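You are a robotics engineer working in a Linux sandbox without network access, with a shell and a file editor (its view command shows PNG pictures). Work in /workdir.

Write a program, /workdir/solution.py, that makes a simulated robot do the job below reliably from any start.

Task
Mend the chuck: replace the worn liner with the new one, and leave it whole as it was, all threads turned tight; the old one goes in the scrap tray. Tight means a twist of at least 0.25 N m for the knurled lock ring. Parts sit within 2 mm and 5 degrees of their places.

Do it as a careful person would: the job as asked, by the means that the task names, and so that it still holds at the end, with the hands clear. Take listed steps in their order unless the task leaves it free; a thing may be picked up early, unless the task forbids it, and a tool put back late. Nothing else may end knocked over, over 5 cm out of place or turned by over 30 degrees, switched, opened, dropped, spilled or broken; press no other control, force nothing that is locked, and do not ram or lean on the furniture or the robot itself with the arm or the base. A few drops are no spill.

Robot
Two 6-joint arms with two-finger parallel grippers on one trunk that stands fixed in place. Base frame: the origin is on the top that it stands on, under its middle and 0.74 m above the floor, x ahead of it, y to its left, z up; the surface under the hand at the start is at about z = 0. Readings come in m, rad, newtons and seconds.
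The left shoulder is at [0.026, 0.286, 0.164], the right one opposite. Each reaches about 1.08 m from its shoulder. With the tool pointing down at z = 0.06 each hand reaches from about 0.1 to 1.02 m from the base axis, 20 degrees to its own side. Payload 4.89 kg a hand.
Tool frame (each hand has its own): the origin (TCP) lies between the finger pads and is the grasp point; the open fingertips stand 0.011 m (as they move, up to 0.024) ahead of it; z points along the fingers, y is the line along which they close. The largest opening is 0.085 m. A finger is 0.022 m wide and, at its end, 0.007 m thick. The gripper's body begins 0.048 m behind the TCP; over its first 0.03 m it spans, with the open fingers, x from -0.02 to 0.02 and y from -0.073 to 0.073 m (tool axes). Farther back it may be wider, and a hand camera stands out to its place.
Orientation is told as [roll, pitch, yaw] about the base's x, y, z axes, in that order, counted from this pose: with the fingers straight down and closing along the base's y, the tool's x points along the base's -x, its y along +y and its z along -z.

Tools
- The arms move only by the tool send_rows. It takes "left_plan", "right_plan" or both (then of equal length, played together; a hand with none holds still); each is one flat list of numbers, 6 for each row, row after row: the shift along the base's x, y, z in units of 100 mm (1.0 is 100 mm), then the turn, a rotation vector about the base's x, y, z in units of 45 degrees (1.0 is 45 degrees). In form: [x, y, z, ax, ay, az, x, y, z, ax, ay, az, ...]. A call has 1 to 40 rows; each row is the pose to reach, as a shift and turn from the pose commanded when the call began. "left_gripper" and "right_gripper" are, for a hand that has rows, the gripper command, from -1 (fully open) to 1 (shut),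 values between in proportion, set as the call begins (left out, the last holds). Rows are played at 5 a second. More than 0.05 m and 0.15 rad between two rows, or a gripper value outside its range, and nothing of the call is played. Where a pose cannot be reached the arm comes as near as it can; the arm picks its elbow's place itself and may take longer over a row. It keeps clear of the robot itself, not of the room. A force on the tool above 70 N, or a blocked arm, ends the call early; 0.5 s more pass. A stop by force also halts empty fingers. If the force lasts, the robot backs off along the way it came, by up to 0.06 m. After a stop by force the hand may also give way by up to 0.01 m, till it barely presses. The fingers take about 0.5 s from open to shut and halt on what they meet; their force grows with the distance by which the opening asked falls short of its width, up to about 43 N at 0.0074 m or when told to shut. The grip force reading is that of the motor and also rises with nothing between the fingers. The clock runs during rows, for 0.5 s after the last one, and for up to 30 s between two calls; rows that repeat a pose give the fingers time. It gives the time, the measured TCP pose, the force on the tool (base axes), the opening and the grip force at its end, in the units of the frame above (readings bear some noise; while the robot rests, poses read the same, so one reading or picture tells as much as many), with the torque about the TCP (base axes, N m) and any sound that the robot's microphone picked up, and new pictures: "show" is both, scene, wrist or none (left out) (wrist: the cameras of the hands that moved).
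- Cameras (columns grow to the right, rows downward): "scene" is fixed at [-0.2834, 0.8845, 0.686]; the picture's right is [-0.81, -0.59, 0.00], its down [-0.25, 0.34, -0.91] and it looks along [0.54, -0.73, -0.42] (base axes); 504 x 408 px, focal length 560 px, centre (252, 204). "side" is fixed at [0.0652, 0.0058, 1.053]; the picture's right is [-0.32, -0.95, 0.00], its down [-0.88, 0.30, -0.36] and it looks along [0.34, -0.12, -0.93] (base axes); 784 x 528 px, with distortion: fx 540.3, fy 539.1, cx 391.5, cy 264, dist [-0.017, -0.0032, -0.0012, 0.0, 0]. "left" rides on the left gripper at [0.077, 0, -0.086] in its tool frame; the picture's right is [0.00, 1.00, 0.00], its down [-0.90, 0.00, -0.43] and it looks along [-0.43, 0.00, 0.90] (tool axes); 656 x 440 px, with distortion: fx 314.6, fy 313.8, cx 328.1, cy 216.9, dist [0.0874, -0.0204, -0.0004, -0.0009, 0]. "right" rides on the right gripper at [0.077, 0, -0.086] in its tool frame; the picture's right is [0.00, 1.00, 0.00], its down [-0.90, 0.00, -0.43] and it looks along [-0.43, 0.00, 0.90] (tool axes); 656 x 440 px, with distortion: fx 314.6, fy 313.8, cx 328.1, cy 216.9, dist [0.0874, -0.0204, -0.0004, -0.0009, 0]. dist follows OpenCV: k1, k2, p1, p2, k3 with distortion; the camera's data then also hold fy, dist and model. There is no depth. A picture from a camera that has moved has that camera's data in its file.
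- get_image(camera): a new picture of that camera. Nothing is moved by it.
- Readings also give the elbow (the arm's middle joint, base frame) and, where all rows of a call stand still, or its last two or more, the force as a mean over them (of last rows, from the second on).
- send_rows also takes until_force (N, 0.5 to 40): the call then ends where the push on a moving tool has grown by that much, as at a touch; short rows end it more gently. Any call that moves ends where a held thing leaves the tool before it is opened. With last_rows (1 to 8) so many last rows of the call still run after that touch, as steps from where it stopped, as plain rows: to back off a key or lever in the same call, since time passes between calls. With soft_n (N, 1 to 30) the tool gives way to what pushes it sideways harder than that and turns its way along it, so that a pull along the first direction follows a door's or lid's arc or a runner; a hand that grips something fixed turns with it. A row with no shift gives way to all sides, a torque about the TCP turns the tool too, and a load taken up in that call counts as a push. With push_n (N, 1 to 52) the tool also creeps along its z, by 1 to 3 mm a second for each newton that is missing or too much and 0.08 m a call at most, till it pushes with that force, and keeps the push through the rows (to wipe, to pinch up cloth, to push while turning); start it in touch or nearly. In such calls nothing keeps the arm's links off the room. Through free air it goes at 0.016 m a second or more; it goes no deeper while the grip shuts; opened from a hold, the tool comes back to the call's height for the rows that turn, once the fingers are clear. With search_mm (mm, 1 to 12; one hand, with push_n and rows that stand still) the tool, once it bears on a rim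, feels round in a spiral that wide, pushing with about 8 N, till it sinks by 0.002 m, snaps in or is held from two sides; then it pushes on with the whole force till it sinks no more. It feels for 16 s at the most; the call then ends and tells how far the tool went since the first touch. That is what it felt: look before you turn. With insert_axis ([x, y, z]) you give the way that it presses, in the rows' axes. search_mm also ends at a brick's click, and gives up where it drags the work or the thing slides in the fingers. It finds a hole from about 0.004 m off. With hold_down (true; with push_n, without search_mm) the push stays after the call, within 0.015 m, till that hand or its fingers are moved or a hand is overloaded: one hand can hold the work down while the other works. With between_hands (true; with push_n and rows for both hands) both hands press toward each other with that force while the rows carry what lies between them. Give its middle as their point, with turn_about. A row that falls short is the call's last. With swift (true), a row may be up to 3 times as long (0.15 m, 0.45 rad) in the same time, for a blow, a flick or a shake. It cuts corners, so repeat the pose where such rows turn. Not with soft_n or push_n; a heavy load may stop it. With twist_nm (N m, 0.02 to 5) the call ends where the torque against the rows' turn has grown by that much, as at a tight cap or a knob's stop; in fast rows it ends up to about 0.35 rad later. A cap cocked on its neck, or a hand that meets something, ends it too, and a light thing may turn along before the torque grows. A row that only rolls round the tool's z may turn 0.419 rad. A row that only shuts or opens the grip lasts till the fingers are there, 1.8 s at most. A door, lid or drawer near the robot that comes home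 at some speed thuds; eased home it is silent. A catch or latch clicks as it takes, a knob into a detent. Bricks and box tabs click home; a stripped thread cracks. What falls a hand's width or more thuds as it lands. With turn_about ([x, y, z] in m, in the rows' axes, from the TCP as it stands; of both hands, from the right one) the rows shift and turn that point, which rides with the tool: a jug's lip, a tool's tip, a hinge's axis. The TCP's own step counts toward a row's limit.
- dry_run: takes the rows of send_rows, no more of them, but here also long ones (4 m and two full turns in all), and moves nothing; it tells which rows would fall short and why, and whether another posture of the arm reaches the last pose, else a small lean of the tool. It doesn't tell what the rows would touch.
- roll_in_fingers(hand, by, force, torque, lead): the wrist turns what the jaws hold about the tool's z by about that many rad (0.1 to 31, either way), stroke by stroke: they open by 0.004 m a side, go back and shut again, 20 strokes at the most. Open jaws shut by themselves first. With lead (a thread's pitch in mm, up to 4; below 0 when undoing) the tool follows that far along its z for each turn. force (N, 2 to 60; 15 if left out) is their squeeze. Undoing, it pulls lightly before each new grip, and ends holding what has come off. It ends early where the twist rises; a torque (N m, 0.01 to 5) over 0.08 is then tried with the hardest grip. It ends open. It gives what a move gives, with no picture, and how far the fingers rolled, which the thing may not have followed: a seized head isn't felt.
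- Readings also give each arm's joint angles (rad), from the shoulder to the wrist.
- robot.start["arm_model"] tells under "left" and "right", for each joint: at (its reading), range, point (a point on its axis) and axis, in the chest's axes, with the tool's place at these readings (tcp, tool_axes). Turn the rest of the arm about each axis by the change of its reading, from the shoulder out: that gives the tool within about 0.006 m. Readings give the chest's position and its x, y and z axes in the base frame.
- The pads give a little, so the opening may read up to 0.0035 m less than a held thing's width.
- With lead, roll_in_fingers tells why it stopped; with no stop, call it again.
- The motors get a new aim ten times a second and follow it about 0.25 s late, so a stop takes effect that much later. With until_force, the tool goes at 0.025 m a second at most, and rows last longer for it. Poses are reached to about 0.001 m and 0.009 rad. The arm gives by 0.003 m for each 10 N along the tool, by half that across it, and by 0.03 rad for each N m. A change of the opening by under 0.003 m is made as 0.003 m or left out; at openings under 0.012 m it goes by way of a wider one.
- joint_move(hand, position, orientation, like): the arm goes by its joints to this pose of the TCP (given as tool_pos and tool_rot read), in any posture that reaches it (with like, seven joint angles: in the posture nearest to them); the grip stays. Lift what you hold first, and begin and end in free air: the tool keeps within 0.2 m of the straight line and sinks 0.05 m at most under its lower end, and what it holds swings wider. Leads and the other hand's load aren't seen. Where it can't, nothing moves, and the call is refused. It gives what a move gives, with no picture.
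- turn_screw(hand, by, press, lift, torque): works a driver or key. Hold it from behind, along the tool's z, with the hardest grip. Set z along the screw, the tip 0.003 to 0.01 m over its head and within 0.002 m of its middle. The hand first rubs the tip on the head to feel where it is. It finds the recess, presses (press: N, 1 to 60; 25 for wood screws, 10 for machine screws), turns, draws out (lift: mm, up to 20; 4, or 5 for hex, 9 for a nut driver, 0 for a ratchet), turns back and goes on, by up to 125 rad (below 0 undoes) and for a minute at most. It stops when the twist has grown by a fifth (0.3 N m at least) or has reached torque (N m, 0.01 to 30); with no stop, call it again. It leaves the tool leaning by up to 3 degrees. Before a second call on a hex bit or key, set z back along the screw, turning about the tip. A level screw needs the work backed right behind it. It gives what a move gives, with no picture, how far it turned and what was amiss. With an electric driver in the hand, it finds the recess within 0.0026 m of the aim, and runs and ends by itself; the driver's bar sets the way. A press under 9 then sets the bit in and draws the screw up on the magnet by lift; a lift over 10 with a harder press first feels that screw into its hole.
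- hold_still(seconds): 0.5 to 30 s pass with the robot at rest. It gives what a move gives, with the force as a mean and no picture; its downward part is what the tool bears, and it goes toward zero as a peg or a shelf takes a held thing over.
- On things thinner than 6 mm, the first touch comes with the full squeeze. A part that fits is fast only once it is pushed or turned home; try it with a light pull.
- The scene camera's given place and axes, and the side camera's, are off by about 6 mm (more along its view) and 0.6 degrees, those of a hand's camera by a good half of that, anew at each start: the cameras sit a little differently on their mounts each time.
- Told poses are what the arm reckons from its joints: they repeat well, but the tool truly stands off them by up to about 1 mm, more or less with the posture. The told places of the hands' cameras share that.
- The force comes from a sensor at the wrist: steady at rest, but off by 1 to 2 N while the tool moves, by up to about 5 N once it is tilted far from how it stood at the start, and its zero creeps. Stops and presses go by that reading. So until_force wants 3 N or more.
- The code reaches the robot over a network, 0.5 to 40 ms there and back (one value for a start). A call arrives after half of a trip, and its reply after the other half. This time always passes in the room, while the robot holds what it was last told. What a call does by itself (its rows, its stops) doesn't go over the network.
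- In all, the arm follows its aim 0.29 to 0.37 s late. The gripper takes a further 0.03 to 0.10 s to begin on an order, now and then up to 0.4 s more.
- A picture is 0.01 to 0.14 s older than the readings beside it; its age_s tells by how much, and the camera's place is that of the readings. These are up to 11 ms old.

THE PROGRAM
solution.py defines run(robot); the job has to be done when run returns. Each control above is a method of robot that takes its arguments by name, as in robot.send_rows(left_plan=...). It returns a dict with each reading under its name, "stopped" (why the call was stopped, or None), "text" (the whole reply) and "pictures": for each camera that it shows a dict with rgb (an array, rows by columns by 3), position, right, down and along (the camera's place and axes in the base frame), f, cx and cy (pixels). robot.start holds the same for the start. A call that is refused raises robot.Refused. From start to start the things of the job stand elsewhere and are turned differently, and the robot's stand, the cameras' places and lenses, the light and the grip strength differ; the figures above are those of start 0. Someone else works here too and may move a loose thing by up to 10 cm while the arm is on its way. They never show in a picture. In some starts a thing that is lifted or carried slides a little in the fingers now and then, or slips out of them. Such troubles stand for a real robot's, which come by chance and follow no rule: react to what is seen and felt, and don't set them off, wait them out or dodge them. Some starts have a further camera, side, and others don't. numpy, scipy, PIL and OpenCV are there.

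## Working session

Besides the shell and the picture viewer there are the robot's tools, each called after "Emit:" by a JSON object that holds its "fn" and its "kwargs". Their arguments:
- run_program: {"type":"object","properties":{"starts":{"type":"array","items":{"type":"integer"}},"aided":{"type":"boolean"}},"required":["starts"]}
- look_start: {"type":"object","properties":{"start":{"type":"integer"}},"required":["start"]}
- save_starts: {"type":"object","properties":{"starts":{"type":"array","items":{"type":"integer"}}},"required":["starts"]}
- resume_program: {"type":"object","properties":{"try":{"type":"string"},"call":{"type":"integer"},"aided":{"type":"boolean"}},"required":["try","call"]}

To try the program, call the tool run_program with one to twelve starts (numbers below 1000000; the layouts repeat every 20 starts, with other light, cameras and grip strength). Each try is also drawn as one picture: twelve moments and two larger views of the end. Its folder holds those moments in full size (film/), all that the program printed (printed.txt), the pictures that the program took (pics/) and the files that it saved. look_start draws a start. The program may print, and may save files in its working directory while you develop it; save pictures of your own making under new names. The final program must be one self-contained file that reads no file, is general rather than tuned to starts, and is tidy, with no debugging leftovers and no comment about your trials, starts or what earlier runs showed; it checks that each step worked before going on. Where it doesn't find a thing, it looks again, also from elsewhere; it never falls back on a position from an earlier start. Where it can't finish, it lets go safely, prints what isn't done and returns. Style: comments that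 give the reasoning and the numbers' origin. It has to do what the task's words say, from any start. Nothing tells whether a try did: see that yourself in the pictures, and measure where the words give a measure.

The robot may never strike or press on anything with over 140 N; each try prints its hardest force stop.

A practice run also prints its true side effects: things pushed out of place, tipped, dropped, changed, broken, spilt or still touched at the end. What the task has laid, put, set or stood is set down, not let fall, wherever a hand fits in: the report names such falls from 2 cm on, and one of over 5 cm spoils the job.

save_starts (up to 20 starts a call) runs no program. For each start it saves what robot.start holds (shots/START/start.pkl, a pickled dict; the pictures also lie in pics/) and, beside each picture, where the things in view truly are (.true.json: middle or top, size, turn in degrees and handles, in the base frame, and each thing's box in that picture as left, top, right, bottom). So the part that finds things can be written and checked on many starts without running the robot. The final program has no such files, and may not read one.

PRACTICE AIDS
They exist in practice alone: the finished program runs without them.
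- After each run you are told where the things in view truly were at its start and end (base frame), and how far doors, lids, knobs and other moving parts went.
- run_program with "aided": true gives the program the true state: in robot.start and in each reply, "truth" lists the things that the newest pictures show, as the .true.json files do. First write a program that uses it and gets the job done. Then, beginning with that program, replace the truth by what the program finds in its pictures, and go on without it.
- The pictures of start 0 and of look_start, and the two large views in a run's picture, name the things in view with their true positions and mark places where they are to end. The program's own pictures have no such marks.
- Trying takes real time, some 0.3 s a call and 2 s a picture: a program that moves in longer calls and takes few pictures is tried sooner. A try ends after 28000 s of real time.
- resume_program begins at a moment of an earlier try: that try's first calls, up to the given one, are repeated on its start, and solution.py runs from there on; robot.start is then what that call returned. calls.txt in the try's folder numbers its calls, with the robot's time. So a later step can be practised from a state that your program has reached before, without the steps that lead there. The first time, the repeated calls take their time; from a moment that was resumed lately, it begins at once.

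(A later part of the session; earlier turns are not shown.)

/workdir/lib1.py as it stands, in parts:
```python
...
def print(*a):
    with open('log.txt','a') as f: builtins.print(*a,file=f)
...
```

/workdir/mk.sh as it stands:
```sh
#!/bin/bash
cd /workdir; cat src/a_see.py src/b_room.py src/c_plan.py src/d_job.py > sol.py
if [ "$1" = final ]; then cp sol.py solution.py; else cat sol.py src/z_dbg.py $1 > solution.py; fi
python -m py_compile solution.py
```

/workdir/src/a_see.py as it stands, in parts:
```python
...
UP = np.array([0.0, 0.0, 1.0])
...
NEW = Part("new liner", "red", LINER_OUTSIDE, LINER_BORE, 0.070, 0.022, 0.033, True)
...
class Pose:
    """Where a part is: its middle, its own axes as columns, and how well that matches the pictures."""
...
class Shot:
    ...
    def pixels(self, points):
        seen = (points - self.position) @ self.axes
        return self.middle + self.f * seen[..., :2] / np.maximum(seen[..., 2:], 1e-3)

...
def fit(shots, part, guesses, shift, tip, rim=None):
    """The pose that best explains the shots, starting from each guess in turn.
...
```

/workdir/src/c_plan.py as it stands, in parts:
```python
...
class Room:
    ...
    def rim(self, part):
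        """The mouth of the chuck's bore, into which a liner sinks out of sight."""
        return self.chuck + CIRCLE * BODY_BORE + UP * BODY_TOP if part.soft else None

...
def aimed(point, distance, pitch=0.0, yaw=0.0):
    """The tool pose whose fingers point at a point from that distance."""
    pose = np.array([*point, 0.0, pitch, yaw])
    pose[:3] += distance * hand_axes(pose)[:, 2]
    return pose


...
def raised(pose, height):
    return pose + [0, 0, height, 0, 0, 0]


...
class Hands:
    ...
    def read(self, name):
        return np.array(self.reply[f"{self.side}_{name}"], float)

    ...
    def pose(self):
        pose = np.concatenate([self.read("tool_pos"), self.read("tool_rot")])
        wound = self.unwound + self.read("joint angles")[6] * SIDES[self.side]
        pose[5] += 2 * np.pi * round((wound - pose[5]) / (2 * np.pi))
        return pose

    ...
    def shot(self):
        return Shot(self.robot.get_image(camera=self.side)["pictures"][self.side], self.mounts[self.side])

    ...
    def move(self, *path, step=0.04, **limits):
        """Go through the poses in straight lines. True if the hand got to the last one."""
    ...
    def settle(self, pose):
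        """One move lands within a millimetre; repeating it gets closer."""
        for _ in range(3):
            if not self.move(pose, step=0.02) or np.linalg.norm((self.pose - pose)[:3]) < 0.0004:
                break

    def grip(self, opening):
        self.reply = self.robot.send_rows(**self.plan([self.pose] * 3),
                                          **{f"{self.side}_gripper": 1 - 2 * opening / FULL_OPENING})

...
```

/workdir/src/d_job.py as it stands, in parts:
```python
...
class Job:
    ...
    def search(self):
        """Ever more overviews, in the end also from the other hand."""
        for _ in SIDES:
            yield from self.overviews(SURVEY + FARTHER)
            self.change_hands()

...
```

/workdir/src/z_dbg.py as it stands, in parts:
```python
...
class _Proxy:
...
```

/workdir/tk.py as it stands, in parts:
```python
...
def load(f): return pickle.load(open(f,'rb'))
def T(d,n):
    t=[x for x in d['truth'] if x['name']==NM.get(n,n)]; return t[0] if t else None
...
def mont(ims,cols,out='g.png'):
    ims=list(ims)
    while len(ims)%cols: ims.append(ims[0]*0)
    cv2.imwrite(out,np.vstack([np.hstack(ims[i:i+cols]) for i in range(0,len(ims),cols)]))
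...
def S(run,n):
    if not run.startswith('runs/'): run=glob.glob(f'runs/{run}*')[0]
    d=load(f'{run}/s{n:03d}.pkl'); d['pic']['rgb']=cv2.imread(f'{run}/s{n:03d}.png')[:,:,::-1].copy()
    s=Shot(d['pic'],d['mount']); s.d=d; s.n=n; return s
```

```bash
cd /workdir && for r in 062_start23 062_start51 062_start33; do echo == $r; awk '/> bring new liner/,/< bring/' runs/$r/log.txt | grep -v "choose\|go_above\|> check_hold\|tray\|> still\|dry" | cut -c1-260 | head -60; done
```

```text
== 062_start23
 298.0 #143  > bring new liner on the chuck
 298.0 #143    > locate new liner
 298.0 #143      > inspect new liner [0.4611 0.0998 0.0108] [ 0.0001 -0.0001  1.    ]
 305.7 #150        fit [shot44,shot45] new liner Pose([0.4621 0.1003 0.0108] tilt 0.9 m 0.95) line 0.95 cover 0.91 ERR [ 1.1  0.3 -1.2] true tilt 0
 305.7 #150      < inspect Pose([0.4621 0.1003 0.0108] tilt 0.9 m 0.95) 
 305.7 #150    < locate Pose([0.4621 0.1003 0.0108] tilt 0.9 m 0.95) 
 305.7 #150    > lies_right new liner Pose([0.4621 0.1003 0.0108] tilt 0.9 m 0.95) on the chuck
 305.7 #150    < lies_right False 
 305.7 #150    > pick new liner Pose([0.4621 0.1003 0.0108] tilt 0.9 m 0.95)
 311.4 #154        fit [shot46] new liner Pose([0.4617 0.1001 0.0119] tilt 0.8 m 0.96) line 0.96 cover 0.91 ERR [ 0.7  0.1 -0.1] true tilt 0
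 311.4 #154      < still_there True 
 314.2 #155      move left [0.4621 0.1003 0.0328 0.     0.     0.    ] -> [ 0.4617  0.1007  0.0324  0.002   0.002  -0.002 ] F [0.5 0.4 0. ] True  
 314.2 #156        fit [shot47] new liner Pose([0.4618 0.0999 0.0111] tilt 0.1 m 0.94) line 0.94 cover 0.93 ERR [ 0.8 -0.1 -0.9] true tilt 0
 314.2 #156      < still_there True 
 316.7 #157      > lift new liner Pose([0.4621 0.1003 0.0108] tilt 0.9 m 0.95)
 316.7 #158          fit [shot48] new liner Pose([0.4616 0.1002 0.0113] tilt 0.1 m 0.85) line 0.85 cover 0.93 ERR [ 0.6 -0.8 -0.7] true tilt 0
 316.7 #158        < check_hold True hold [-0.     -0.0005 -0.0215] lean 0.000 mis 0.0
 319.2 #159        move left [ 0.4617  0.1007  0.0628  0.002   0.002  -0.002 ] -> [ 0.462   0.1005  0.0627  0.002   0.002  -0.002 ] F [-0.3  0.5 -0.5] True  
 319.2 #160          fit [shot49] new liner Pose([0.4619 0.1001 0.0406] tilt 0.8 m 0.90) line 0.90 cover 0.93 ERR [ 0.9 -0.9 -0.4] true tilt 0
 319.2 #160        < check_hold True hold [ 0.0005 -0.0004 -0.0226] lean -0.016 mis [ 0.0005  0.     -0.0004]
 319.2 #160      < lift True 
 319.2 #160    < pick None 
 319.2 #160    > deliver on the chuck
 319.2 #160      > lay _ 0
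 322.6 #163          fit [shot50] new liner Pose([0.3606 0.0999 0.1163] tilt 1.3 m 0.89) line 0.89 cover 0.93 ERR [ 0.6 -0.1 -0.7] true tilt 0
 322.6 #163        < check_hold True hold [ 0.0006 -0.     -0.0225] lean -0.020 mis [ 0.0005  0.     -0.0004]
 324.6 #164        move left [0.3601 0.0998 0.1244 0.     0.     0.    ] -> [ 0.3592  0.0997  0.1242 -0.003  -0.007  -0.002 ] F [ 0.2  0.1 -0.3] True  
 324.6 #165          fit [shot51] new liner Pose([0.3594 0.0994 0.1021] tilt 1.0 m 0.89) line 0.89 cover 0.93 ERR [ 1.4 -0.6 -0.9] true tilt 1
 324.6 #165        < check_hold True hold [ 0.0005 -0.0002 -0.0226] lean -0.010 mis [ 0.0005  0.     -0.0004]
 324.6 #165        > lower [0.3607 0.0997 0.058 ] 0.0 0.0
 330.3 #169          move left [0.3602 0.0999 0.0894 0.     0.     0.    ] -> [ 0.3613  0.0996  0.0976 -0.007   0.005   0.007 ] F [ 0.   0.3 -0.8] False stopped in row 2 (left hand): the force on the tool changed by as much as was asked; the commanded p 
 330.3 #170            fit [shot52] new liner Pose([0.3539 0.0997 0.082 ] tilt 19.2 m 0.58) line 0.58 cover 0.77 ERR [-7.1 -0.3  4. ] true tilt 14
 330.3 #170          < check_hold True hold [-0.0068  0.0003 -0.016 ] lean -0.341 mis [ 0.0005  0.     -0.0004]
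 333.1 #172          move left [0.3587 0.0999 0.0894 0.     0.     0.    ] -> [ 0.3589  0.0997  0.0952  0.      0.     -0.002 ] F [ 0.3 -0.3 -0.4] False stopped in row 2 (left hand): the force on the tool changed by as much as was asked; the commanded p 
 333.1 #172        < lower True 
 333.1 #172        > release
 336.2 #174        < release None 
 336.2 #174      < lay True 
 336.2 #174    < deliver None 
 336.2 #174    > locate new liner
 336.2 #174      > inspect new liner [0.3521 0.1    0.0792] [-0.334   0.0007  0.9426]
 339.9 #180        fit [shot53,shot54] new liner Pose([0.3621 0.0999 0.0748] tilt 18.2 m 0.93) line 0.93 cover 0.96 ERR [ 1.1 -0.1 -0.2] true tilt 18
 339.9 #180      < inspect Pose([0.3621 0.0999 0.0748] tilt 18.2 m 0.93) 
 339.9 #180    < locate Pose([0.3621 0.0999 0.0748] tilt 18.2 m 0.93) 
 339.9 #180    > lies_right new liner Pose([0.3621 0.0999 0.0748] tilt 18.2 m 0.93) on the chuck
 339.9 #180    < lies_right False 
 339.9 #180    > pick new liner Pose([0.3621 0.0999 0.0748] tilt 18.2 m 0.93)
 344.9 #184        fit [shot55] new liner Pose([0.3619 0.0995 0.0749] tilt 18.1 m 0.84) line 0.84 cover 0.97 ERR [ 0.9 -0.5 -0.1] true tilt 18
 344.9 #184      < still_there True 
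 347.7 #185      move left [0.3686 0.0999 0.098  0.     0.3    0.    ] -> [0.3688 0.1004 0.0978 0.     0.3    0.002 ] F [-0.6  0.   0.7] True  
 347.7 #186        fit [shot56] new liner Pose([0.3618 0.0997 0.0746] tilt 18.4 m 0.83) line 0.83 cover 0.97 ERR [ 0.8 -0.3 -0.4] true tilt 18
 347.7 #186      < still_there True 
 349.9 #187      > lift new liner Pose([0.3621 0.0999 0.0748] tilt 18.2 m 0.93)
 352.0 #188        move left [ 0.3689  0.1003  0.1283 -0.002   0.3     0.002 ] -> [ 0.3686  0.1004  0.128  -0.002   0.3     0.002 ] F [-0.5 -0.5  0. ] True  
 352.0 #189          fit [shot57] new liner Pose([0.3609 0.1001 0.104 ] tilt 15.5 m 0.91) line 0.91 cover 0.95 ERR [-0.1 -0.9  0. ] true tilt 16
 352.0 #189        < check_hold True hold [-0.0003 -0.0002 -0.0252] lean -0.029 mis 0.0
 352.0 #189      < lift True 
 352.0 #189    < pick None 
 352.0 #189    > deliver on the chuck
 352.0 #189      > lay _ 0
== 062_start51
 307.3 #139  > bring new liner on the chuck
 307.3 #139    > locate new liner
 307.3 #139      > inspect new liner [0.1779 0.26   0.0131] [0.0036 0.0039 1.    ]
 316.2 #147        fit [shot44,shot45] new liner Pose([0.1781 0.2615 0.0119] tilt 1.0 m 0.92) line 0.92 cover 0.95 ERR [ 1.1  0.5 -0.1] true tilt 0
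 316.2 #147      < inspect Pose([0.1781 0.2615 0.0119] tilt 1.0 m 0.92) 
 316.2 #147    < locate Pose([0.1781 0.2615 0.0119] tilt 1.0 m 0.92) 
 316.2 #147    > lies_right new liner Pose([0.1781 0.2615 0.0119] tilt 1.0 m 0.92) on the chuck
 316.2 #147    < lies_right False 
 316.2 #147    > pick new liner Pose([0.1781 0.2615 0.0119] tilt 1.0 m 0.92)
 323.0 #177        fit [shot46] new liner Pose([0.1775 0.2616 0.012 ] tilt 1.2 m 0.90) line 0.90 cover 0.95 ERR [0.5 0.6 0. ] true tilt 0
 323.0 #177      < still_there True 
 325.8 #178      move left [ 0.1841  0.259   0.0329  0.      0.3    -0.4   ] -> [ 0.1846  0.2588  0.0326  0.      0.304  -0.401 ] F [1.6 0.2 0.4] True  
 325.8 #179        fit [shot47] new liner Pose([0.1775 0.2614 0.0127] tilt 1.3 m 0.83) line 0.83 cover 0.90 ERR [0.5 0.4 0.7] true tilt 0
 325.8 #179      < still_there True 
 327.4 #180      > lift new liner Pose([0.1781 0.2615 0.0119] tilt 1.0 m 0.92)
 327.4 #181          fit [shot48] new liner Pose([0.1777 0.2624 0.013 ] tilt 0.9 m 0.78) line 0.78 cover 0.91 ERR [-0.3  0.4  1. ] true tilt 0
 327.4 #181        < check_hold True hold [-0.0015  0.0007 -0.0219] lean -0.289 mis 0.0
 329.9 #182        move left [ 0.1847  0.2586  0.0634  0.      0.304  -0.401 ] -> [ 0.1847  0.259   0.0625  0.      0.304  -0.401 ] F [ 0.9 -0.5 -0.8] True  
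 329.9 #183          fit [shot49] new liner Pose([0.1776 0.2626 0.0424] tilt 1.1 m 0.92) line 0.92 cover 0.89 ERR [-0.4  0.6  1.4] true tilt 0
 329.9 #183        < check_hold True hold [-0.0005  0.0005 -0.0223] lean -0.323 mis [ 0.0011 -0.     -0.0008]
 329.9 #183      < lift True 
 329.9 #183    < pick None 
 329.9 #183    > deliver on the chuck
 329.9 #183      > lay _ 0.3
 333.7 #186          fit [shot50] new liner Pose([0.3052 0.4301 0.0707] tilt 0.5 m 0.93) line 0.93 cover 0.88 ERR [0.2 1.1 0.7] true tilt 1
 333.7 #186        < check_hold True hold [ 0.0001  0.0007 -0.0225] lean -0.322 mis [ 0.0011 -0.     -0.0008]
 336.1 #187        move left [0.312  0.4293 0.0634 0.     0.32   0.    ] -> [0.3119 0.4295 0.064  0.     0.316  0.    ] F [ 1.3  0.4 -0.6] True  
 336.1 #188          fit [shot51] new liner Pose([0.304  0.4302 0.0439] tilt 0.6 m 0.89) line 0.89 cover 0.88 ERR [0.  1.2 0.9] true tilt 1
 336.1 #188        < check_hold True hold [-0.0002  0.0007 -0.0224] lean -0.327 mis [ 0.0011 -0.     -0.0008]
 336.1 #188        > lower [0.305 0.43  0.   ] 0.3200000000000007 0.0
 342.0 #192          move left [0.3122 0.4293 0.0283 0.     0.32   0.    ] -> [0.3121 0.4295 0.0329 0.     0.316  0.    ] F [ 0.7  0.6 -0.4] False stopped in row 2 (left hand): the force on the tool changed by as much as was asked; the commanded p 
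 342.0 #193            fit [shot52] new liner Pose([0.3043 0.4301 0.0144] tilt 1.3 m 0.74) line 0.74 cover 0.92 ERR [0.3 1.1 0.4] true tilt 0
 342.0 #193          < check_hold True hold [-0.0006  0.0006 -0.0208] lean -0.295 mis [ 0.0011 -0.     -0.0008]
 342.0 #193        < lower True 
 342.0 #193        > release
 345.4 #195        < release None 
 345.4 #195      < lay True 
 345.4 #195    < deliver None 
 345.4 #195    > locate new liner
 345.4 #195      > inspect new liner [0.3051 0.4301 0.0133] [0.0212 0.     0.9998]
 349.5 #201        fit [shot53,shot54] new liner Pose([0.3047 0.4304 0.0117] tilt 1.2 m 0.93) line 0.93 cover 0.94 ERR [ 0.7  1.4 -0.3] true tilt 0
 349.5 #201      < inspect Pose([0.3047 0.4304 0.0117] tilt 1.2 m 0.93) 
 349.5 #201    < locate Pose([0.3047 0.4304 0.0117] tilt 1.2 m 0.93) 
 349.5 #201    > lies_right new liner Pose([0.3047 0.4304 0.0117] tilt 1.2 m 0.93) on the chuck
 349.5 #201    < lies_right False 
 349.5 #201    > pick new liner Pose([0.3047 0.4304 0.0117] tilt 1.2 m 0.93)
 355.6 #205        fit [shot55] new liner Pose([0.3045 0.4303 0.0123] tilt 0.9 m 0.94) line 0.94 cover 0.93 ERR [0.5 1.3 0.3] true tilt 0
 355.6 #205      < still_there True 
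 358.3 #206      move left [0.3047 0.4304 0.0337 0.     0.     0.    ] -> [ 0.3044  0.4307  0.0346  0.     -0.003   0.    ] F [ 0.7 -0.3  0.8] True  
 358.3 #207        fit [shot56] new liner Pose([0.305  0.4303 0.0118] tilt 0.5 m 0.90) line 0.90 cover 0.95 ERR [ 1.   1.3 -0.2] true tilt 0
 358.3 #207      < still_there True 
 359.9 #208      > lift new liner Pose([0.3047 0.4304 0.0117] tilt 1.2 m 0.93)
 359.9 #209          fit [shot57] new liner Pose([0.3047 0.4314 0.0122] tilt 0.8 m 0.76) line 0.76 cover 0.95 ERR [0.7 1.4 0.2] true tilt 0
 359.9 #209        < check_hold True hold [ 0.0003  0.0008 -0.0228] lean 0.013 mis 0.0
 362.4 #210        move left [ 0.3044  0.4306  0.065   0.     -0.003   0.    ] -> [ 0.304   0.4303  0.0641  0.     -0.003   0.    ] F [ 0.9 -0.3 -0.8] True  
 362.4 #211          fit [shot58] new liner Pose([0.3044 0.4308 0.0408] tilt 1.3 m 0.83) line 0.83 cover 0.94 ERR [ 0.4  0.8 -0.2] true tilt 0
 362.4 #211        < check_hold True hold [ 0.0003  0.0005 -0.0239] lean -0.018 mis [-0.     -0.     -0.0006]
 362.4 #211      < lift True 
 362.4 #211    < pick None 
 362.4 #211    > deliver on the chuck
== 062_start33
 297.5 #138  > bring new liner on the chuck
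 297.5 #138    > locate new liner
 297.5 #138      > inspect new liner [0.047  0.1812 0.0121] [-0.001  -0.0007  1.    ]
 306.2 #146        fit [shot44,shot45] new liner Pose([0.0483 0.1808 0.0117] tilt 0.9 m 0.93) line 0.93 cover 0.89 ERR [ 0.3  1.8 -0.3] true tilt 0
 306.2 #146      < inspect Pose([0.0483 0.1808 0.0117] tilt 0.9 m 0.93) 
 306.2 #146    < locate Pose([0.0483 0.1808 0.0117] tilt 0.9 m 0.93) 
 306.2 #146    > lies_right new liner Pose([0.0483 0.1808 0.0117] tilt 0.9 m 0.93) on the chuck
 306.2 #146    < lies_right False 
 306.2 #146    > pick new liner Pose([0.0483 0.1808 0.0117] tilt 0.9 m 0.93)
 312.5 #165        fit [shot46] new liner Pose([0.0484 0.1808 0.0116] tilt 0.8 m 0.94) line 0.94 cover 0.93 ERR [ 0.4  1.8 -0.4] true tilt 0
 312.5 #165      < still_there True 
 315.0 #166      move left [0.0483 0.1808 0.0367 0.     0.     0.    ] -> [0.0483 0.1811 0.0409 0.002  0.     0.003 ] F [-0.2 -0.4  0.1] False  
 317.6 #168    < pick None 
 317.6 #168    > locate new liner
 317.6 #168      > inspect new liner [0.0483 0.1808 0.0117] [0.0126 0.0103 0.9999]
 329.6 #182        fit [shot49,shot50] new liner Pose([-0.0384  0.2198  0.0113] tilt 1.0 m 0.92) line 0.92 cover 0.90 ERR [ 0.6  1.8 -0.7] true tilt 0
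 329.6 #182      < inspect Pose([-0.0384  0.2198  0.0113] tilt 1.0 m 0.92) 
 329.6 #182    < locate Pose([-0.0384  0.2198  0.0113] tilt 1.0 m 0.92) 
 329.6 #182    > lies_right new liner Pose([-0.0384  0.2198  0.0113] tilt 1.0 m 0.92) on the chuck
 329.6 #182    < lies_right False 
 329.6 #182    > pick new liner Pose([-0.0384  0.2198  0.0113] tilt 1.0 m 0.92)
 336.2 #211        fit [shot51] new liner Pose([-0.0377  0.2198  0.0118] tilt 1.0 m 0.93) line 0.93 cover 0.93 ERR [ 1.3  1.8 -0.2] true tilt 0
 336.2 #211      < still_there True 
 339.0 #212      move left [-0.0449  0.2198  0.0324  0.     -0.3     0.    ] -> [-0.0446  0.2198  0.0324  0.     -0.297  -0.002 ] F [ 0.5 -0.3  0. ] True  
 339.0 #213        fit [shot52] new liner Pose([-0.0378  0.2199  0.0111] tilt 0.2 m 0.94) line 0.94 cover 0.94 ERR [ 1.2  1.9 -0.9] true tilt 0
 339.0 #213      < still_there True 
 341.0 #214      > lift new liner Pose([-0.0384  0.2198  0.0113] tilt 1.0 m 0.92)
 341.0 #215          fit [shot53] new liner Pose([-0.0385  0.2207  0.0118] tilt 1.5 m 0.79) line 0.79 cover 0.96 ERR [ 0.5  1.7 -0.2] true tilt 0
 341.0 #215        < check_hold True hold [-0.0003  0.0009 -0.0216] lean 0.323 mis 0.0
 343.4 #216        move left [-0.0446  0.2198  0.0625  0.002  -0.299  -0.002 ] -> [-0.0448  0.2201  0.0622  0.     -0.299  -0.002 ] F [ 0.8 -0.4 -1.2] True  
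 343.4 #217          fit [shot54] new liner Pose([-0.0371  0.2207  0.0408] tilt 0.8 m 0.77) line 0.77 cover 0.95 ERR [ 1.9  0.7 -1.2] true tilt 0
 343.4 #217        < check_hold True hold [ 0.001   0.0007 -0.0231] lean 0.311 mis [-0.     -0.     -0.0004]
 343.4 #217      < lift True 
 343.4 #217    < pick None 
 343.4 #217    > deliver on the chuck
 343.4 #217      > lay _ 0.3
 349.4 #220          fit [shot55] new liner Pose([0.4503 0.1795 0.0708] tilt 0.6 m 0.81) line 0.81 cover 0.95 ERR [ 1.3  0.5 -1.2] true tilt 1
 349.4 #220        < check_hold True hold [ 0.0011  0.0006 -0.0233] lean 0.296 mis [-0.     -0.     -0.0004]
 351.8 #221        move left [ 0.4419  0.1794  0.0641  0.     -0.31    0.    ] -> [ 0.4416  0.1795  0.0641  0.002  -0.309   0.    ] F [ 0.3 -0.7 -0.4] True  
 351.8 #222          fit [shot56] new liner Pose([0.4497 0.1807 0.0426] tilt 0.3 m 0.79) line 0.79 cover 0.94 ERR [ 1.7  1.7 -1.4] true tilt 1
 351.8 #222        < check_hold True hold [ 0.0012  0.0011 -0.0234] lean 0.303 mis [-0.     -0.     -0.0004]
 351.8 #222        > lower [0.45 0.18 0.  ] -0.3099999999999999 0.0
 357.6 #226          move left [ 0.4417  0.1789  0.0291  0.     -0.31    0.    ] -> [ 0.4416  0.1787  0.0319  0.004  -0.307   0.    ] F [ 0.9 -0.7  1. ] False stopped in row 2 (left hand): the force on the tool changed by as much as was asked; the commanded p 
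 357.6 #227            fit [shot57] new liner Pose([0.4491 0.1797 0.0108] tilt 0.4 m 0.74) line 0.74 cover 0.96 ERR [ 1.1  0.7 -1.2] true tilt 0
 357.6 #227          < check_hold True hold [ 0.0007  0.0009 -0.0228] lean 0.300 mis [-0.     -0.     -0.0004]
 357.6 #227        < lower True 
 357.6 #227        > release
 361.2 #229        < release None 
 361.2 #229      < lay True 
 361.2 #229    < deliver None 
 361.2 #229    > locate new liner
 361.2 #229      > inspect new liner [0.4492 0.1797 0.0103] [-0.007  -0.0038  1.    ]
 365.2 #235        fit [shot58,shot59] new liner Pose([0.4486 0.1798 0.0107] tilt 1.5 m 0.95) line 0.95 cover 0.88 ERR [ 0.6  0.8 -1.3] true tilt 0
 365.2 #235      < inspect Pose([0.4486 0.1798 0.0107] tilt 1.5 m 0.95) 
 365.2 #235    < locate Pose([0.4486 0.1798 0.0107] tilt 1.5 m 0.95) 
 365.2 #235    > lies_right new liner Pose([0.4486 0.1798 0.0107] tilt 1.5 m 0.95) on the chuck
 365.2 #235    < lies_right False 
 365.2 #235    > pick new liner Pose([0.4486 0.1798 0.0107] tilt 1.5 m 0.95)
 370.7 #239        fit [shot60] new liner Pose([0.4486 0.1799 0.0108] tilt 1.3 m 0.93) line 0.93 cover 0.92 ERR [ 0.6  0.9 -1.2] true tilt 0
 370.7 #239      < still_there True 
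```

```bash
cd /workdir && cat > op.py <<'E'
import sys,glob,pickle,re,numpy as np
for r in sorted(glob.glob('runs/062*')):
    L=open(r+'/log.txt').read().split('\n'); out=[]
    for i,l in enumerate(L):
        m=re.search(r'fit \[shot(\d+)\] (new liner|worn liner)',l)
        if m and 'check_hold True' in ''.join(L[i+1:i+3]):
            d=pickle.load(open('%s/s%03d.pkl'%(r,int(m[1])),'rb')); s=d['state']; h=d['hand']
            out.append('%s%.1f/%.0f'%(m[2][0],s[h+'_gripper_width']*1e3,s[h+'_grasp_force']))
    print(r[5:],' '.join(out[:12]))
E
python op.py; python - <<'E'
import sys; sys.path.insert(0,'/workdir')
from tk import *
ims=[]
for n in (47,48,51,52,53):
    s=S('062_start23',n); t=T(s.d,'new'); c=np.array(t['centre']); u=s.pixels(c)
    x0=int(np.clip(u[0]-110,0,656-220)); y0=int(np.clip(u[1]-110,0,440-220))
    ims.append(cv2.resize(s.rgb[y0:y0+220,x0:x0+220,::-1],None,fx=2.4,fy=2.4,interpolation=cv2.INTER_CUBIC))
s=S('062_start23',43)
mont(ims,3)
E
```

```text
062_start20 w35.3/6 w35.3/5 w35.3/6 w35.3/6 n34.8/6 n34.3/6 n34.3/6 n34.3/6 n34.3/6
062_start22 w35.6/5 w35.6/5 w35.6/5 w35.6/5 n35.2/5 n35.2/6 n35.2/6 n35.2/5 n35.2/5
062_start23 w34.9/6 w34.9/6 w34.9/6 w34.9/6 n34.9/7 n34.9/6 n34.9/6 n34.9/7 n34.9/6 n34.9/6 n34.9/6 n34.9/6
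062_start25 w34.3/7 w34.3/6 w34.3/7 w34.3/6 n34.8/6 n34.8/6 n34.8/7 n34.8/6 n34.8/6 n36.9/8 n34.3/7 n34.3/7
062_start27 w35.5/5 w35.5/6 w35.5/5 w35.5/5 n35.5/6 n35.2/5 n35.2/4 n35.2/4 n35.2/5 n35.2/5
062_start30 w35.1/6 w35.1/5 w35.1/6 w35.1/5 n34.8/6 n34.5/5 n34.5/6 n34.5/5 n34.5/6
062_start33 w34.8/6 w34.8/6 w34.8/6 w34.8/7 n35.2/6 n35.2/6 n35.2/6 n35.2/6 n35.2/6 n35.2/6 n35.2/5 n35.2/6
062_start34 w35.7/5 w35.7/5 w35.7/5 w34.9/6 n34.9/5 n34.9/5 n34.9/6 n34.9/5 n34.9/6 n35.3/5 n35.3/4 n35.3/4
062_start35 w35.6/5 w35.6/5 w35.6/6 w35.6/6 n35.2/6 n35.2/5 n35.2/6 n35.2/5 n35.2/5
062_start36 w35.1/5 w35.1/5 w35.1/6 w34.5/6 n34.8/6 n34.5/6 n34.5/6 n34.5/7 n34.5/6
062_start39 w35.3/6 w35.3/6 w35.3/6 w35.3/6 n35.3/6 n35.3/6 n35.3/6 n35.3/6 n35.3/5
062_start51 w34.8/6 w34.8/6 w34.8/6 w34.8/7 n35.2/6 n35.2/5 n35.2/5 n35.2/5 n35.2/6 n35.2/6 n35.2/6 n35.2/6
```

View /workdir/g.png

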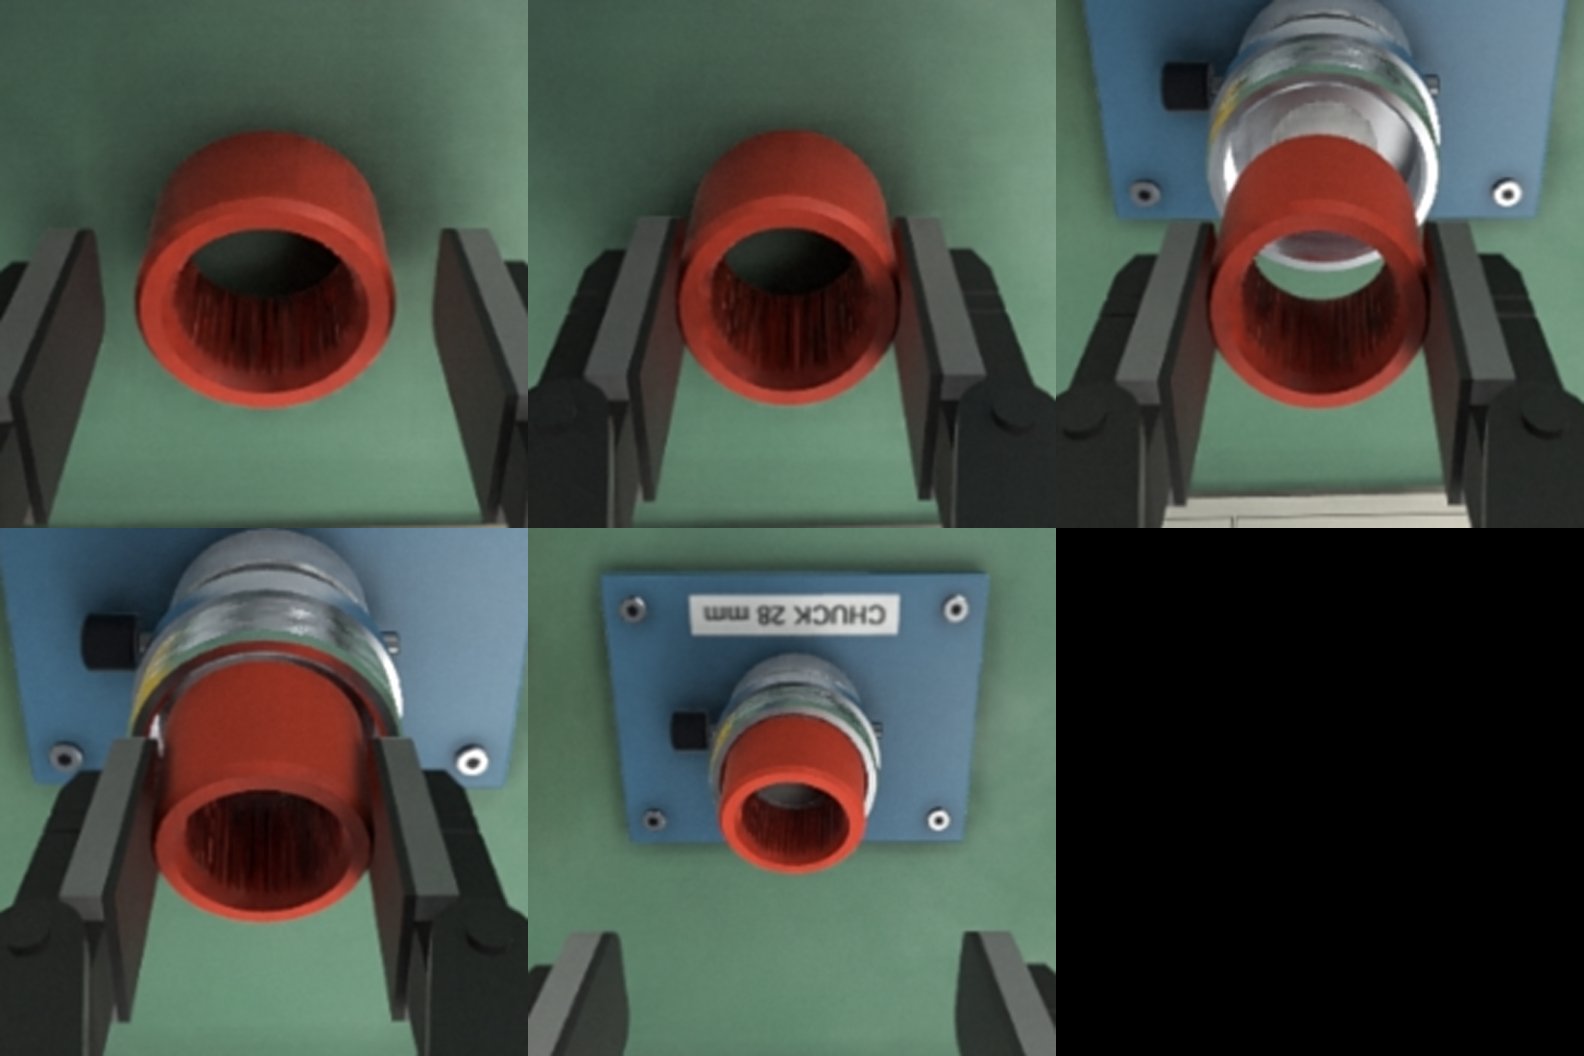

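```bash
cd /workdir && cat > ins.py <<'E'
import sys,glob,pickle,re,numpy as np
def v(s): return np.array([float(x) for x in s.replace('[','').replace(']','').split()])
for r in sorted(sum([glob.glob('runs/%s*'%a) for a in sys.argv[1:]],[])):
    try: L=open(r+'/log.txt').read().split('\n')
    except: continue
    part=None
    d=pickle.load(open(sorted(glob.glob(r+'/s[0-9]*.pkl'))[3],'rb'))
    t=[t for t in d['truth'] or [] if 'ring' in t['name']]
    c=np.array(t[0]['centre']) if t else np.zeros(3)
    for i,l in enumerate(L):
        if '> bring' in l: part=l.split('bring')[1].strip()
        if '> lower' in l and part.startswith('new') and ' 0.058' in l:
            foot=v(re.search(r'\[(.*?)\]',l)[1]); rest=l.split(']')[1]
            pre=[x for x in L[i-4:i] if 'check_hold True' in x][-1]
            err=[x for x in L[i-4:i] if 'ERR' in x][-1]
            s='%s foot-c %s pitch/yaw%s pre %s err %s'%(r[5:],np.round((foot-c)[:2]*1e3,1),rest[:12],re.search(r'hold (\[.*?\]) lean (\S+) mis (.*)',pre).groups(),re.search(r'ERR (\[.*?\])',err)[1])
            for x in L[i+1:i+12]:
                if 'move' in x:
                    m=re.search(r'move (\w+) (\[.*?\]) -> (\[.*?\])',x); s+=' | %s d %s z %.1f'%(m[1][0],np.round((v(m[3])-v(m[2]))[:2]*1e3,1),v(m[3])[2]*1e3)
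                if '< check_hold' in x: s+=' lean '+re.search(r'lean (\S+)',x)[1]
                if '< lower' in x: s+=' '+x.split()[-1]; break
            print(re.sub(r'\s+',' ',s))
E
python ins.py 055 061 062
```

```text
061_start21 foot-c [-0.1 -0.2] pitch/yaw 0.0 0.0 pre ('[ 0.0001 0. -0.0219]', '-0.007', '[ 0.0009 0. -0.0002]') err [-0.9 -0.5 -0.1] | r d [0.3 0.5] z 93.3 lean 0.049 True
061_start24 foot-c [-0.9 0.4] pitch/yaw 0.0 0.0 pre ('[ 0. 0.0003 -0.0216]', '-0.003', '[ 0.001 0. -0.0017]') err [-1.9 0.7 0.2] | l d [-0.1 0.1] z 92.8 lean 0.034 True
061_start26 foot-c [-0.9 0. ] pitch/yaw 0.0 0.0 pre ('[-0.0001 -0.0002 -0.0222]', '-0.001', '[ 0.0001 -0. -0.0008]') err [-1.4 -0.3 0.5] | l d [-0.3 0. ] z 93.0 lean 0.039 True
061_start28 foot-c [-0.5 -0.5] pitch/yaw 0.0 0.0 pre ('[-0.0006 -0.0004 -0.0225]', '-0.001', '[ 0.0003 0. -0.001 ]') err [-1.3 -0.7 -0.7] | l d [-0.3 -0.2] z 93.4 lean 0.034 True
061_start29 foot-c [-0.3 0.4] pitch/yaw 0.0 0.0 pre ('[ 0.0004 0.0006 -0.0226]', '-0.012', '[ 0.0004 -0. -0.0004]') err [-0.5 1.1 -0.7] | l d [0.8 0.6] z 97.9 lean -0.376 | l d [0.5 0.5] z 96.3 True
061_start29 foot-c [-0.3 0.4] pitch/yaw 0.030000000 pre ('[-0.0009 0.0008 -0.0242]', '-0.028', '0.0') err [-0.4 0.2 0.7] | l d [ 0.2 -0.1] z 93.4 lean 0.015 True
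062_start20 foot-c [0.4 0.3] pitch/yaw 0.0 0.0 pre ('[ 0.0003 0.0007 -0.0227]', '-0.007', '[ 0.0009 -0. -0.0008]') err [0.2 0.6 0.3] | r d [0. 0.5] z 99.4 lean 0.130 | r d [-0.4 0.1] z 93.2 True
062_start22 foot-c [0. 0.7] pitch/yaw 0.0 0.0 pre ('[ 0.0001 0.0008 -0.0223]', '-0.007', '[ 0.0007 -0. -0.0007]') err [ 0.2 1.3 -0.3] | l d [ 0.5 -0.2] z 93.1 lean 0.042 True
062_start23 foot-c [ 0.7 -0.3] pitch/yaw 0.0 0.0 pre ('[ 0.0005 -0.0002 -0.0226]', '-0.010', '[ 0.0005 0. -0.0004]') err [ 1.4 -0.6 -0.9] | l d [ 1.1 -0.3] z 97.6 lean -0.341 | l d [ 0.2 -0.2] z 95.2 True
062_start23 foot-c [ 0.7 -0.3] pitch/yaw 0.0 0.0 pre ('[ 0.0003 -0.0002 -0.0254]', '-0.028', '0.0') err [ 0.7 -0.2 -0.3] | l d [0.5 0.4] z 93.8 lean 0.021 True
062_start25 foot-c [ 0.4 -0.1] pitch/yaw 0.0 0.0 pre ('[-0.0007 -0.0001 -0.0225]', '-0.009', '[ 0.0006 -0. 0.0001]') err [ 0.9 -0.5 0.3] | l d [-0.3 -0.6] z 100.6 lean 0.065 False
062_start25 foot-c [ 0.4 -0.1] pitch/yaw -0.11999999 pre ('[ 0.0003 0. -0.0232]', '0.122', '[ 0.0006 -0. 0.0001]') err [ 1.1 -0. -0.8] | l d [ 0.7 -0.8] z 99.9 lean 0.254 | l d [0.5 0.2] z 94.6 True
062_start25 foot-c [ 0.4 -0.1] pitch/yaw 0.080000000 pre ('[-0.0006 -0.0002 -0.0255]', '-0.079', '0.0') err [-0.2 -0.6 0.2] | l d [0.2 0.2] z 105.6 lean -0.236 | l d [ 0.6 -0.2] z 97.3 True
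062_start27 foot-c [0.9 0.1] pitch/yaw 0.0 0.0 pre ('[ 0.0005 -0.0002 -0.0228]', '-0.006', '[ 0.0014 0. -0.001 ]') err [ 0.3 0.3 -0.3] | l d [ 0.4 -0.2] z 100.6 lean 0.266 | l d [-0.4 0.2] z 95.1 True
062_start30 foot-c [ 0.9 -0.1] pitch/yaw 0.0 0.0 pre ('[ 0.0004 -0. -0.028 ]', '-0.017', '[ 0.0011 -0. -0.0004]') err [ 0.7 0. -0.7] | l d [-0.1 0.1] z 105.9 lean 0.181 | l d [0. 0.1] z 102.0 True
062_start33 foot-c [-0.3 0.9] pitch/yaw 0.030000000 pre ('[ 0.0007 0.001 -0.0231]', '-0.021', '[ 0.0005 -0. -0.0007]') err [ 0.9 0.8 -1.7] | l d [ 1. -0.3] z 97.6 lean -0.302 | l d [0.7 0. ] z 93.1 True
062_start33 foot-c [-0.3 0.9] pitch/yaw 0.0 0.0 pre ('[ 0.0001 0.0016 -0.026 ]', '-0.010', '0.0') err [ 0.4 1. -1.4] | l d [0.3 0.1] z 103.5 lean 0.168 | l d [ 0.7 -0.3] z 98.0 True
062_start33 foot-c [-0.3 0.9] pitch/yaw 0.120000000 pre ('[ 0.0001 0.0008 -0.0243]', '-0.131', '0.0') err [-0.4 0.6 0.2] | l d [0.5 0.2] z 99.1 lean -0.033 True
062_start34 foot-c [0.2 0.2] pitch/yaw 0.0 0.0 pre ('[ 0.0002 0.0002 -0.0223]', '-0.008', '[ 0.0011 -0. -0.0013]') err [ 0.3 0.1 -0.3] | l d [0.8 0. ] z 96.0 lean -0.354 | l d [ 0.4 -0.2] z 93.6 True
062_start34 foot-c [0.2 0.2] pitch/yaw 0.0 0.0 pre ('[ 0. 0.0007 -0.0245]', '0.020', '0.0') err [0.7 0.4 0.2] | l d [0.5 0. ] z 101.7 lean -0.188 | l d [0.2 0.3] z 98.9 False
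062_start34 foot-c [0.2 0.2] pitch/yaw 0.0 0.4 pre ('[ 0. 0.0002 -0.0221]', '-0.013', '[ 0.0004 -0. -0.0001]') err [-0.4 0.1 -0.1] | l d [-0.2 0.7] z 92.8 lean 0.007 True
062_start35 foot-c [ 0.2 -0.4] pitch/yaw 0.0 0.0 pre ('[-0.0006 -0.0005 -0.0229]', '-0.008', '[ 0.0007 0. -0.0006]') err [-0.7 0. 0.1] | l d [-0.5 0.1] z 92.9 lean 0.035 True
062_start36 foot-c [0. 0.7] pitch/yaw 0.0 0.0 pre ('[ 0. 0.0002 -0.0227]', '-0.009', '[ 0.0003 0. -0.0007]') err [-0.2 0.9 0.2] | r d [-0.2 -0.1] z 93.3 lean 0.030 True
062_start39 foot-c [-0.5 -0.4] pitch/yaw 0.0 0.0 pre ('[ 0.0002 -0.0004 -0.0219]', '-0.011', '[0.0007 0. 0.0002]') err [-0.9 -0.1 -0.8] | l d [-0.3 -0.3] z 100.6 lean 0.255 | l d [-0.6 0.1] z 93.1 True
062_start51 foot-c [0.8 0.5] pitch/yaw 0.0 0.0 pre ('[ 0.0003 0.0002 -0.0242]', '-0.008', '[-0. -0. -0.0006]') err [ 1.3 0.7 -0.3] | l d [-0.3 0.4] z 93.2 lean 0.011 True
```

```bash
cd /workdir && grep -n "< calibrate" runs/062_start23/log.txt runs/062_start34/log.txt runs/062_start27/log.txt | cut -c1-250; grep -n "#15[3-7] " runs/062_start23/log.txt | cut -c1-200; python - <<'E'
import pickle
d=pickle.load(open('/workdir/runs/062_start23/s047.pkl','rb'))
for t in d['truth']: print(t)
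print(d['state'])
E
```

```text
runs/062_start23/log.txt:3:  36.0 #18    < calibrate None [ 0.0029  0.0002  0.0054  0.0012  0.0008 -0.0002] [0.3601 0.0993 0.    ]
runs/062_start23/log.txt:7:  70.3 #34    < calibrate None [ 0.0017 -0.0019  0.0062  0.0006  0.0019  0.0007] [0.3607 0.0997 0.    ]
runs/062_start34/log.txt:3:  35.8 #18    < calibrate None [-0.0005 -0.0012  0.      0.001   0.0022  0.0013] [0.3603 0.0996 0.    ]
runs/062_start34/log.txt:7:  69.7 #34    < calibrate None [-0.0011 -0.0019  0.0049 -0.0004 -0.0037 -0.0014] [0.3602 0.1002 0.    ]
runs/062_start27/log.txt:3:  36.5 #18    < calibrate None [-0.0004 -0.0028  0.0052  0.0002  0.0068  0.003 ] [0.2605 0.0996 0.    ]
runs/062_start27/log.txt:7:  71.2 #34    < calibrate None [0.0026 0.0018 0.007  0.0004 0.0057 0.0018] [0.2609 0.1001 0.    ]
246: 311.4 #153      > still_there new liner Pose([0.4621 0.1003 0.0108] tilt 0.9 m 0.95)
247: 311.4 #154        fit [shot46] new liner Pose([0.4617 0.1001 0.0119] tilt 0.8 m 0.96) line 0.96 cover 0.91 ERR [ 0.7  0.1 -0.1] true tilt 0
248: 311.4 #154      < still_there True 
249: 314.2 #155      move left [0.4621 0.1003 0.0328 0.     0.     0.    ] -> [ 0.4617  0.1007  0.0324  0.002   0.002  -0.002 ] F [0.5 0.4 0. ] True  
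250: 314.2 #155      > still_there new liner Pose([0.4621 0.1003 0.0108] tilt 0.9 m 0.95)
251: 314.2 #156        fit [shot47] new liner Pose([0.4618 0.0999 0.0111] tilt 0.1 m 0.94) line 0.94 cover 0.93 ERR [ 0.8 -0.1 -0.9] true tilt 0
252: 314.2 #156      < still_there True 
253: 316.7 #157      > lift new liner Pose([0.4621 0.1003 0.0108] tilt 0.9 m 0.95)
254: 316.7 #157        > check_hold
{'name': 'new liner', 'centre': [0.461, 0.1, 0.012], 'size': [0.04, 0.04, 0.024], 'yaw': -45.0, 'tilt': 0, 'foot_top_z': [0.0, 0.024]}
{'name': 'brass collar', 'centre': [0.36, 0.255, 0.008], 'size': [0.049, 0.049, 0.016], 'yaw': -90.0, 'tilt': 0, 'foot_top_z': [0.0, 0.016]}
{'name': 'knurled lock ring', 'centre': [0.219, 0.046, 0.015], 'size': [0.058, 0.058, 0.03], 'yaw': -86.0, 'tilt': 0, 'foot_top_z': [0.0, 0.03]}
{'name': 'worn liner', 'centre': [0.341, -0.069, 0.016], 'size': [0.04, 0.04, 0.024], 'yaw': -90.0, 'tilt': 0, 'foot_top_z': [0.004, 0.028]}
{'name': 'scrap tray', 'top': [0.342, -0.07, 0.004], 'size': [0.104, 0.084], 'yaw': -115.0}
{'name': 'leaflet', 'centre': [0.635, 0.134, 0.133], 'size': [0.42, 0.193, 0.265], 'yaw': -88.0, 'tilt': 0, 'foot_top_z': [0.0, 0.265]}
{'name': 'scrap tray', 'centre': [0.342, -0.07, 0.018], 'size': [0.12, 0.1, 0.035], 'yaw': -115.0, 'tilt': 0, 'foot_top_z': [0.0, 0.035]}
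{'name': 'lotion bottle', 'centre': [0.64, -0.5, 0.072], 'size': [0.046, 0.046, 0.143], 'yaw': -82.0, 'tilt': 0, 'foot_top_z': [0.0, 0.143]}
{'name': 'lotion bottle', 'centre': [0.67, -0.37, 0.072], 'size': [0.046, 0.046, 0.143], 'yaw': -110.0, 'tilt': 0, 'foot_top_z': [0.0, 0.143]}
{'stopped': None, 'text': "t: 314.2\nleft_tool_pos: [0.4617, 0.1007, 0.0324]\nleft_tool_rot: [0.002, 0.002, -0.002]\nleft_contact_force: [0.5, 0.4, 0.0]\nleft_torque: [-0.06, 0.09, -0.01]\nleft_gripper_width: 0.0556\nleft_grasp_force: 0.0\nleft_joint angles: [0.408, 0.323, 0.0, 2.089, 2.409, 1.571, 0.407]\nleft_elbow: [0.1811, 0.3599, 0.5669]\nright_tool_pos: [0.3798, -0.4998, 0.3799]\nright_tool_rot: [0.0, 0.004, 0.003]\nright_contact_force: [0.8, 0.7, 0.0]\nright_torque: [-0.1, 0.11, -0.01]\nright_gripper_width: 0.0853\nright_grasp_force: 0.0\nright_joint angles: [-0.661, -0.445, 0.0, 1.824, 1.377, 1.573, -0.665]\nright_elbow: [-0.0799, -0.3021, 0.5481]\nleft joints allow a turn about the tool's z of: [3.316, -2.618]\nchest position: [-0.0001, 0.0001, 0.164]\nchest axes: [[1.0, 0.0, 0.0], [0.0, 1.0, 0.0], [0.0, 0.0, 1.0]]", 't': 314.2, 'left_tool_pos': [0.4617, 0.1007, 0.0324], 'left_tool_rot': [0.002, 0.002, -0.002], 'left_contact_force': [0.5, 0.4, 0.0], 'left_torque': [-0.06, 0.09, -0.01], 'left_gripper_width': 0.0556, 'left_grasp_force': 0.0, 'left_joint angles': [0.408, 0.323, 0.0, 2.089, 2.409, 1.571, 0.407], 'left_elbow': [0.1811, 0.3599, 0.5669], 'right_tool_pos': [0.3798, -0.4998, 0.3799], 'right_tool_rot': [0.0, 0.004, 0.003], 'right_contact_force': [0.8, 0.7, 0.0], 'right_torque': [-0.1, 0.11, -0.01], 'right_gripper_width': 0.0853, 'right_grasp_force': 0.0, 'right_joint angles': [-0.661, -0.445, 0.0, 1.824, 1.377, 1.573, -0.665], 'right_elbow': [-0.0799, -0.3021, 0.5481], "left joints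 allow a turn about the tool's z of": [3.316, -2.618], 'chest position': [-0.0001, 0.0001, 0.164], 'chest axes': [[1.0, 0.0, 0.0], [0.0, 1.0, 0.0], [0.0, 0.0, 1.0]]}
```

```bash
cd /workdir && cat > src/x3.py <<'E'

import dataclasses
def run(robot):
    j=Job(_Proxy(robot)); h=j.hands; r=j.room; h.side='left'
    h.mounts['left']=np.array([0.0017,-0.0019,0.0062,0.0006,0.0019,0.0007]); r.chuck=c=np.array([0.3607,0.0997,0]); r.bare[:]=True
    home=np.array([0.4617,0.1003,0.0])
    def tr():
        t=[x for x in robot.get_image(camera='left')['truth'] if x['name']=='new liner'][0]; return t
    def look(guess):
        return fit([h.shot()],NEW,[Pose(guess,np.eye(3))],[0.003]*3,(0.02,0.02),r.rim(NEW))
    # wall grasp: TCP 0.0141 beside the liner's middle
    h.move(aimed(home,0.10)); h.grip(0.022)
    p=look(home+UP*.012); print('liner',p.centre,p.match)
    g=aimed(p.centre*[1,1,0]+[0,0.0141,0],0.012+0.002+0.024)
    h.move(raised(g,0.03)); h.settle(raised(g,0.03)); print('down',h.move(g,until_force=4),h.pose,tr())
    for o in (0.012,0.008,0.005):
        h.grip(o); print('grip',o,h.opening,h.read('grasp_force'),h.read('contact_force'),tr()); h.shot()
    h.move(raised(h.pose,0.03)); print('lifted',h.pose,h.opening,h.read('grasp_force'),tr()); h.shot()
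    h.move(raised(h.pose,0.06)); top=aimed(c+[0,0.0141,0],0.12); h.move(top); print('over',h.pose,tr()); h.shot()
    for dx,dy in [(0,0),(1,0),(2,0),(-1,0),(-2,0),(-3,0),(0,1),(0,2),(0,-1),(0,-2),(0,0)]:
        q=aimed(c+[dx/1e3,0.0141+dy/1e3,0],0.058+0.038)
        h.move(raised(q,0.025)); h.settle(raised(q,0.022)); pre=h.pose
        h.move(raised(q,-0.004),until_force=4); t=tr()
        print(dx,dy,'pre',np.round((pre-q)[:2]*1e3,1),'z %.1f'%((h.pose[2]-q[2])*1e3),np.round((h.pose-q)[:2]*1e3,1),t['centre'],t['tilt'],'%.4f'%h.opening,h.read('grasp_force')); h.shot()
        h.move(raised(h.pose,0.02),step=0.01)
E
./mk.sh src/x3.py
```

```text
(no output)
```

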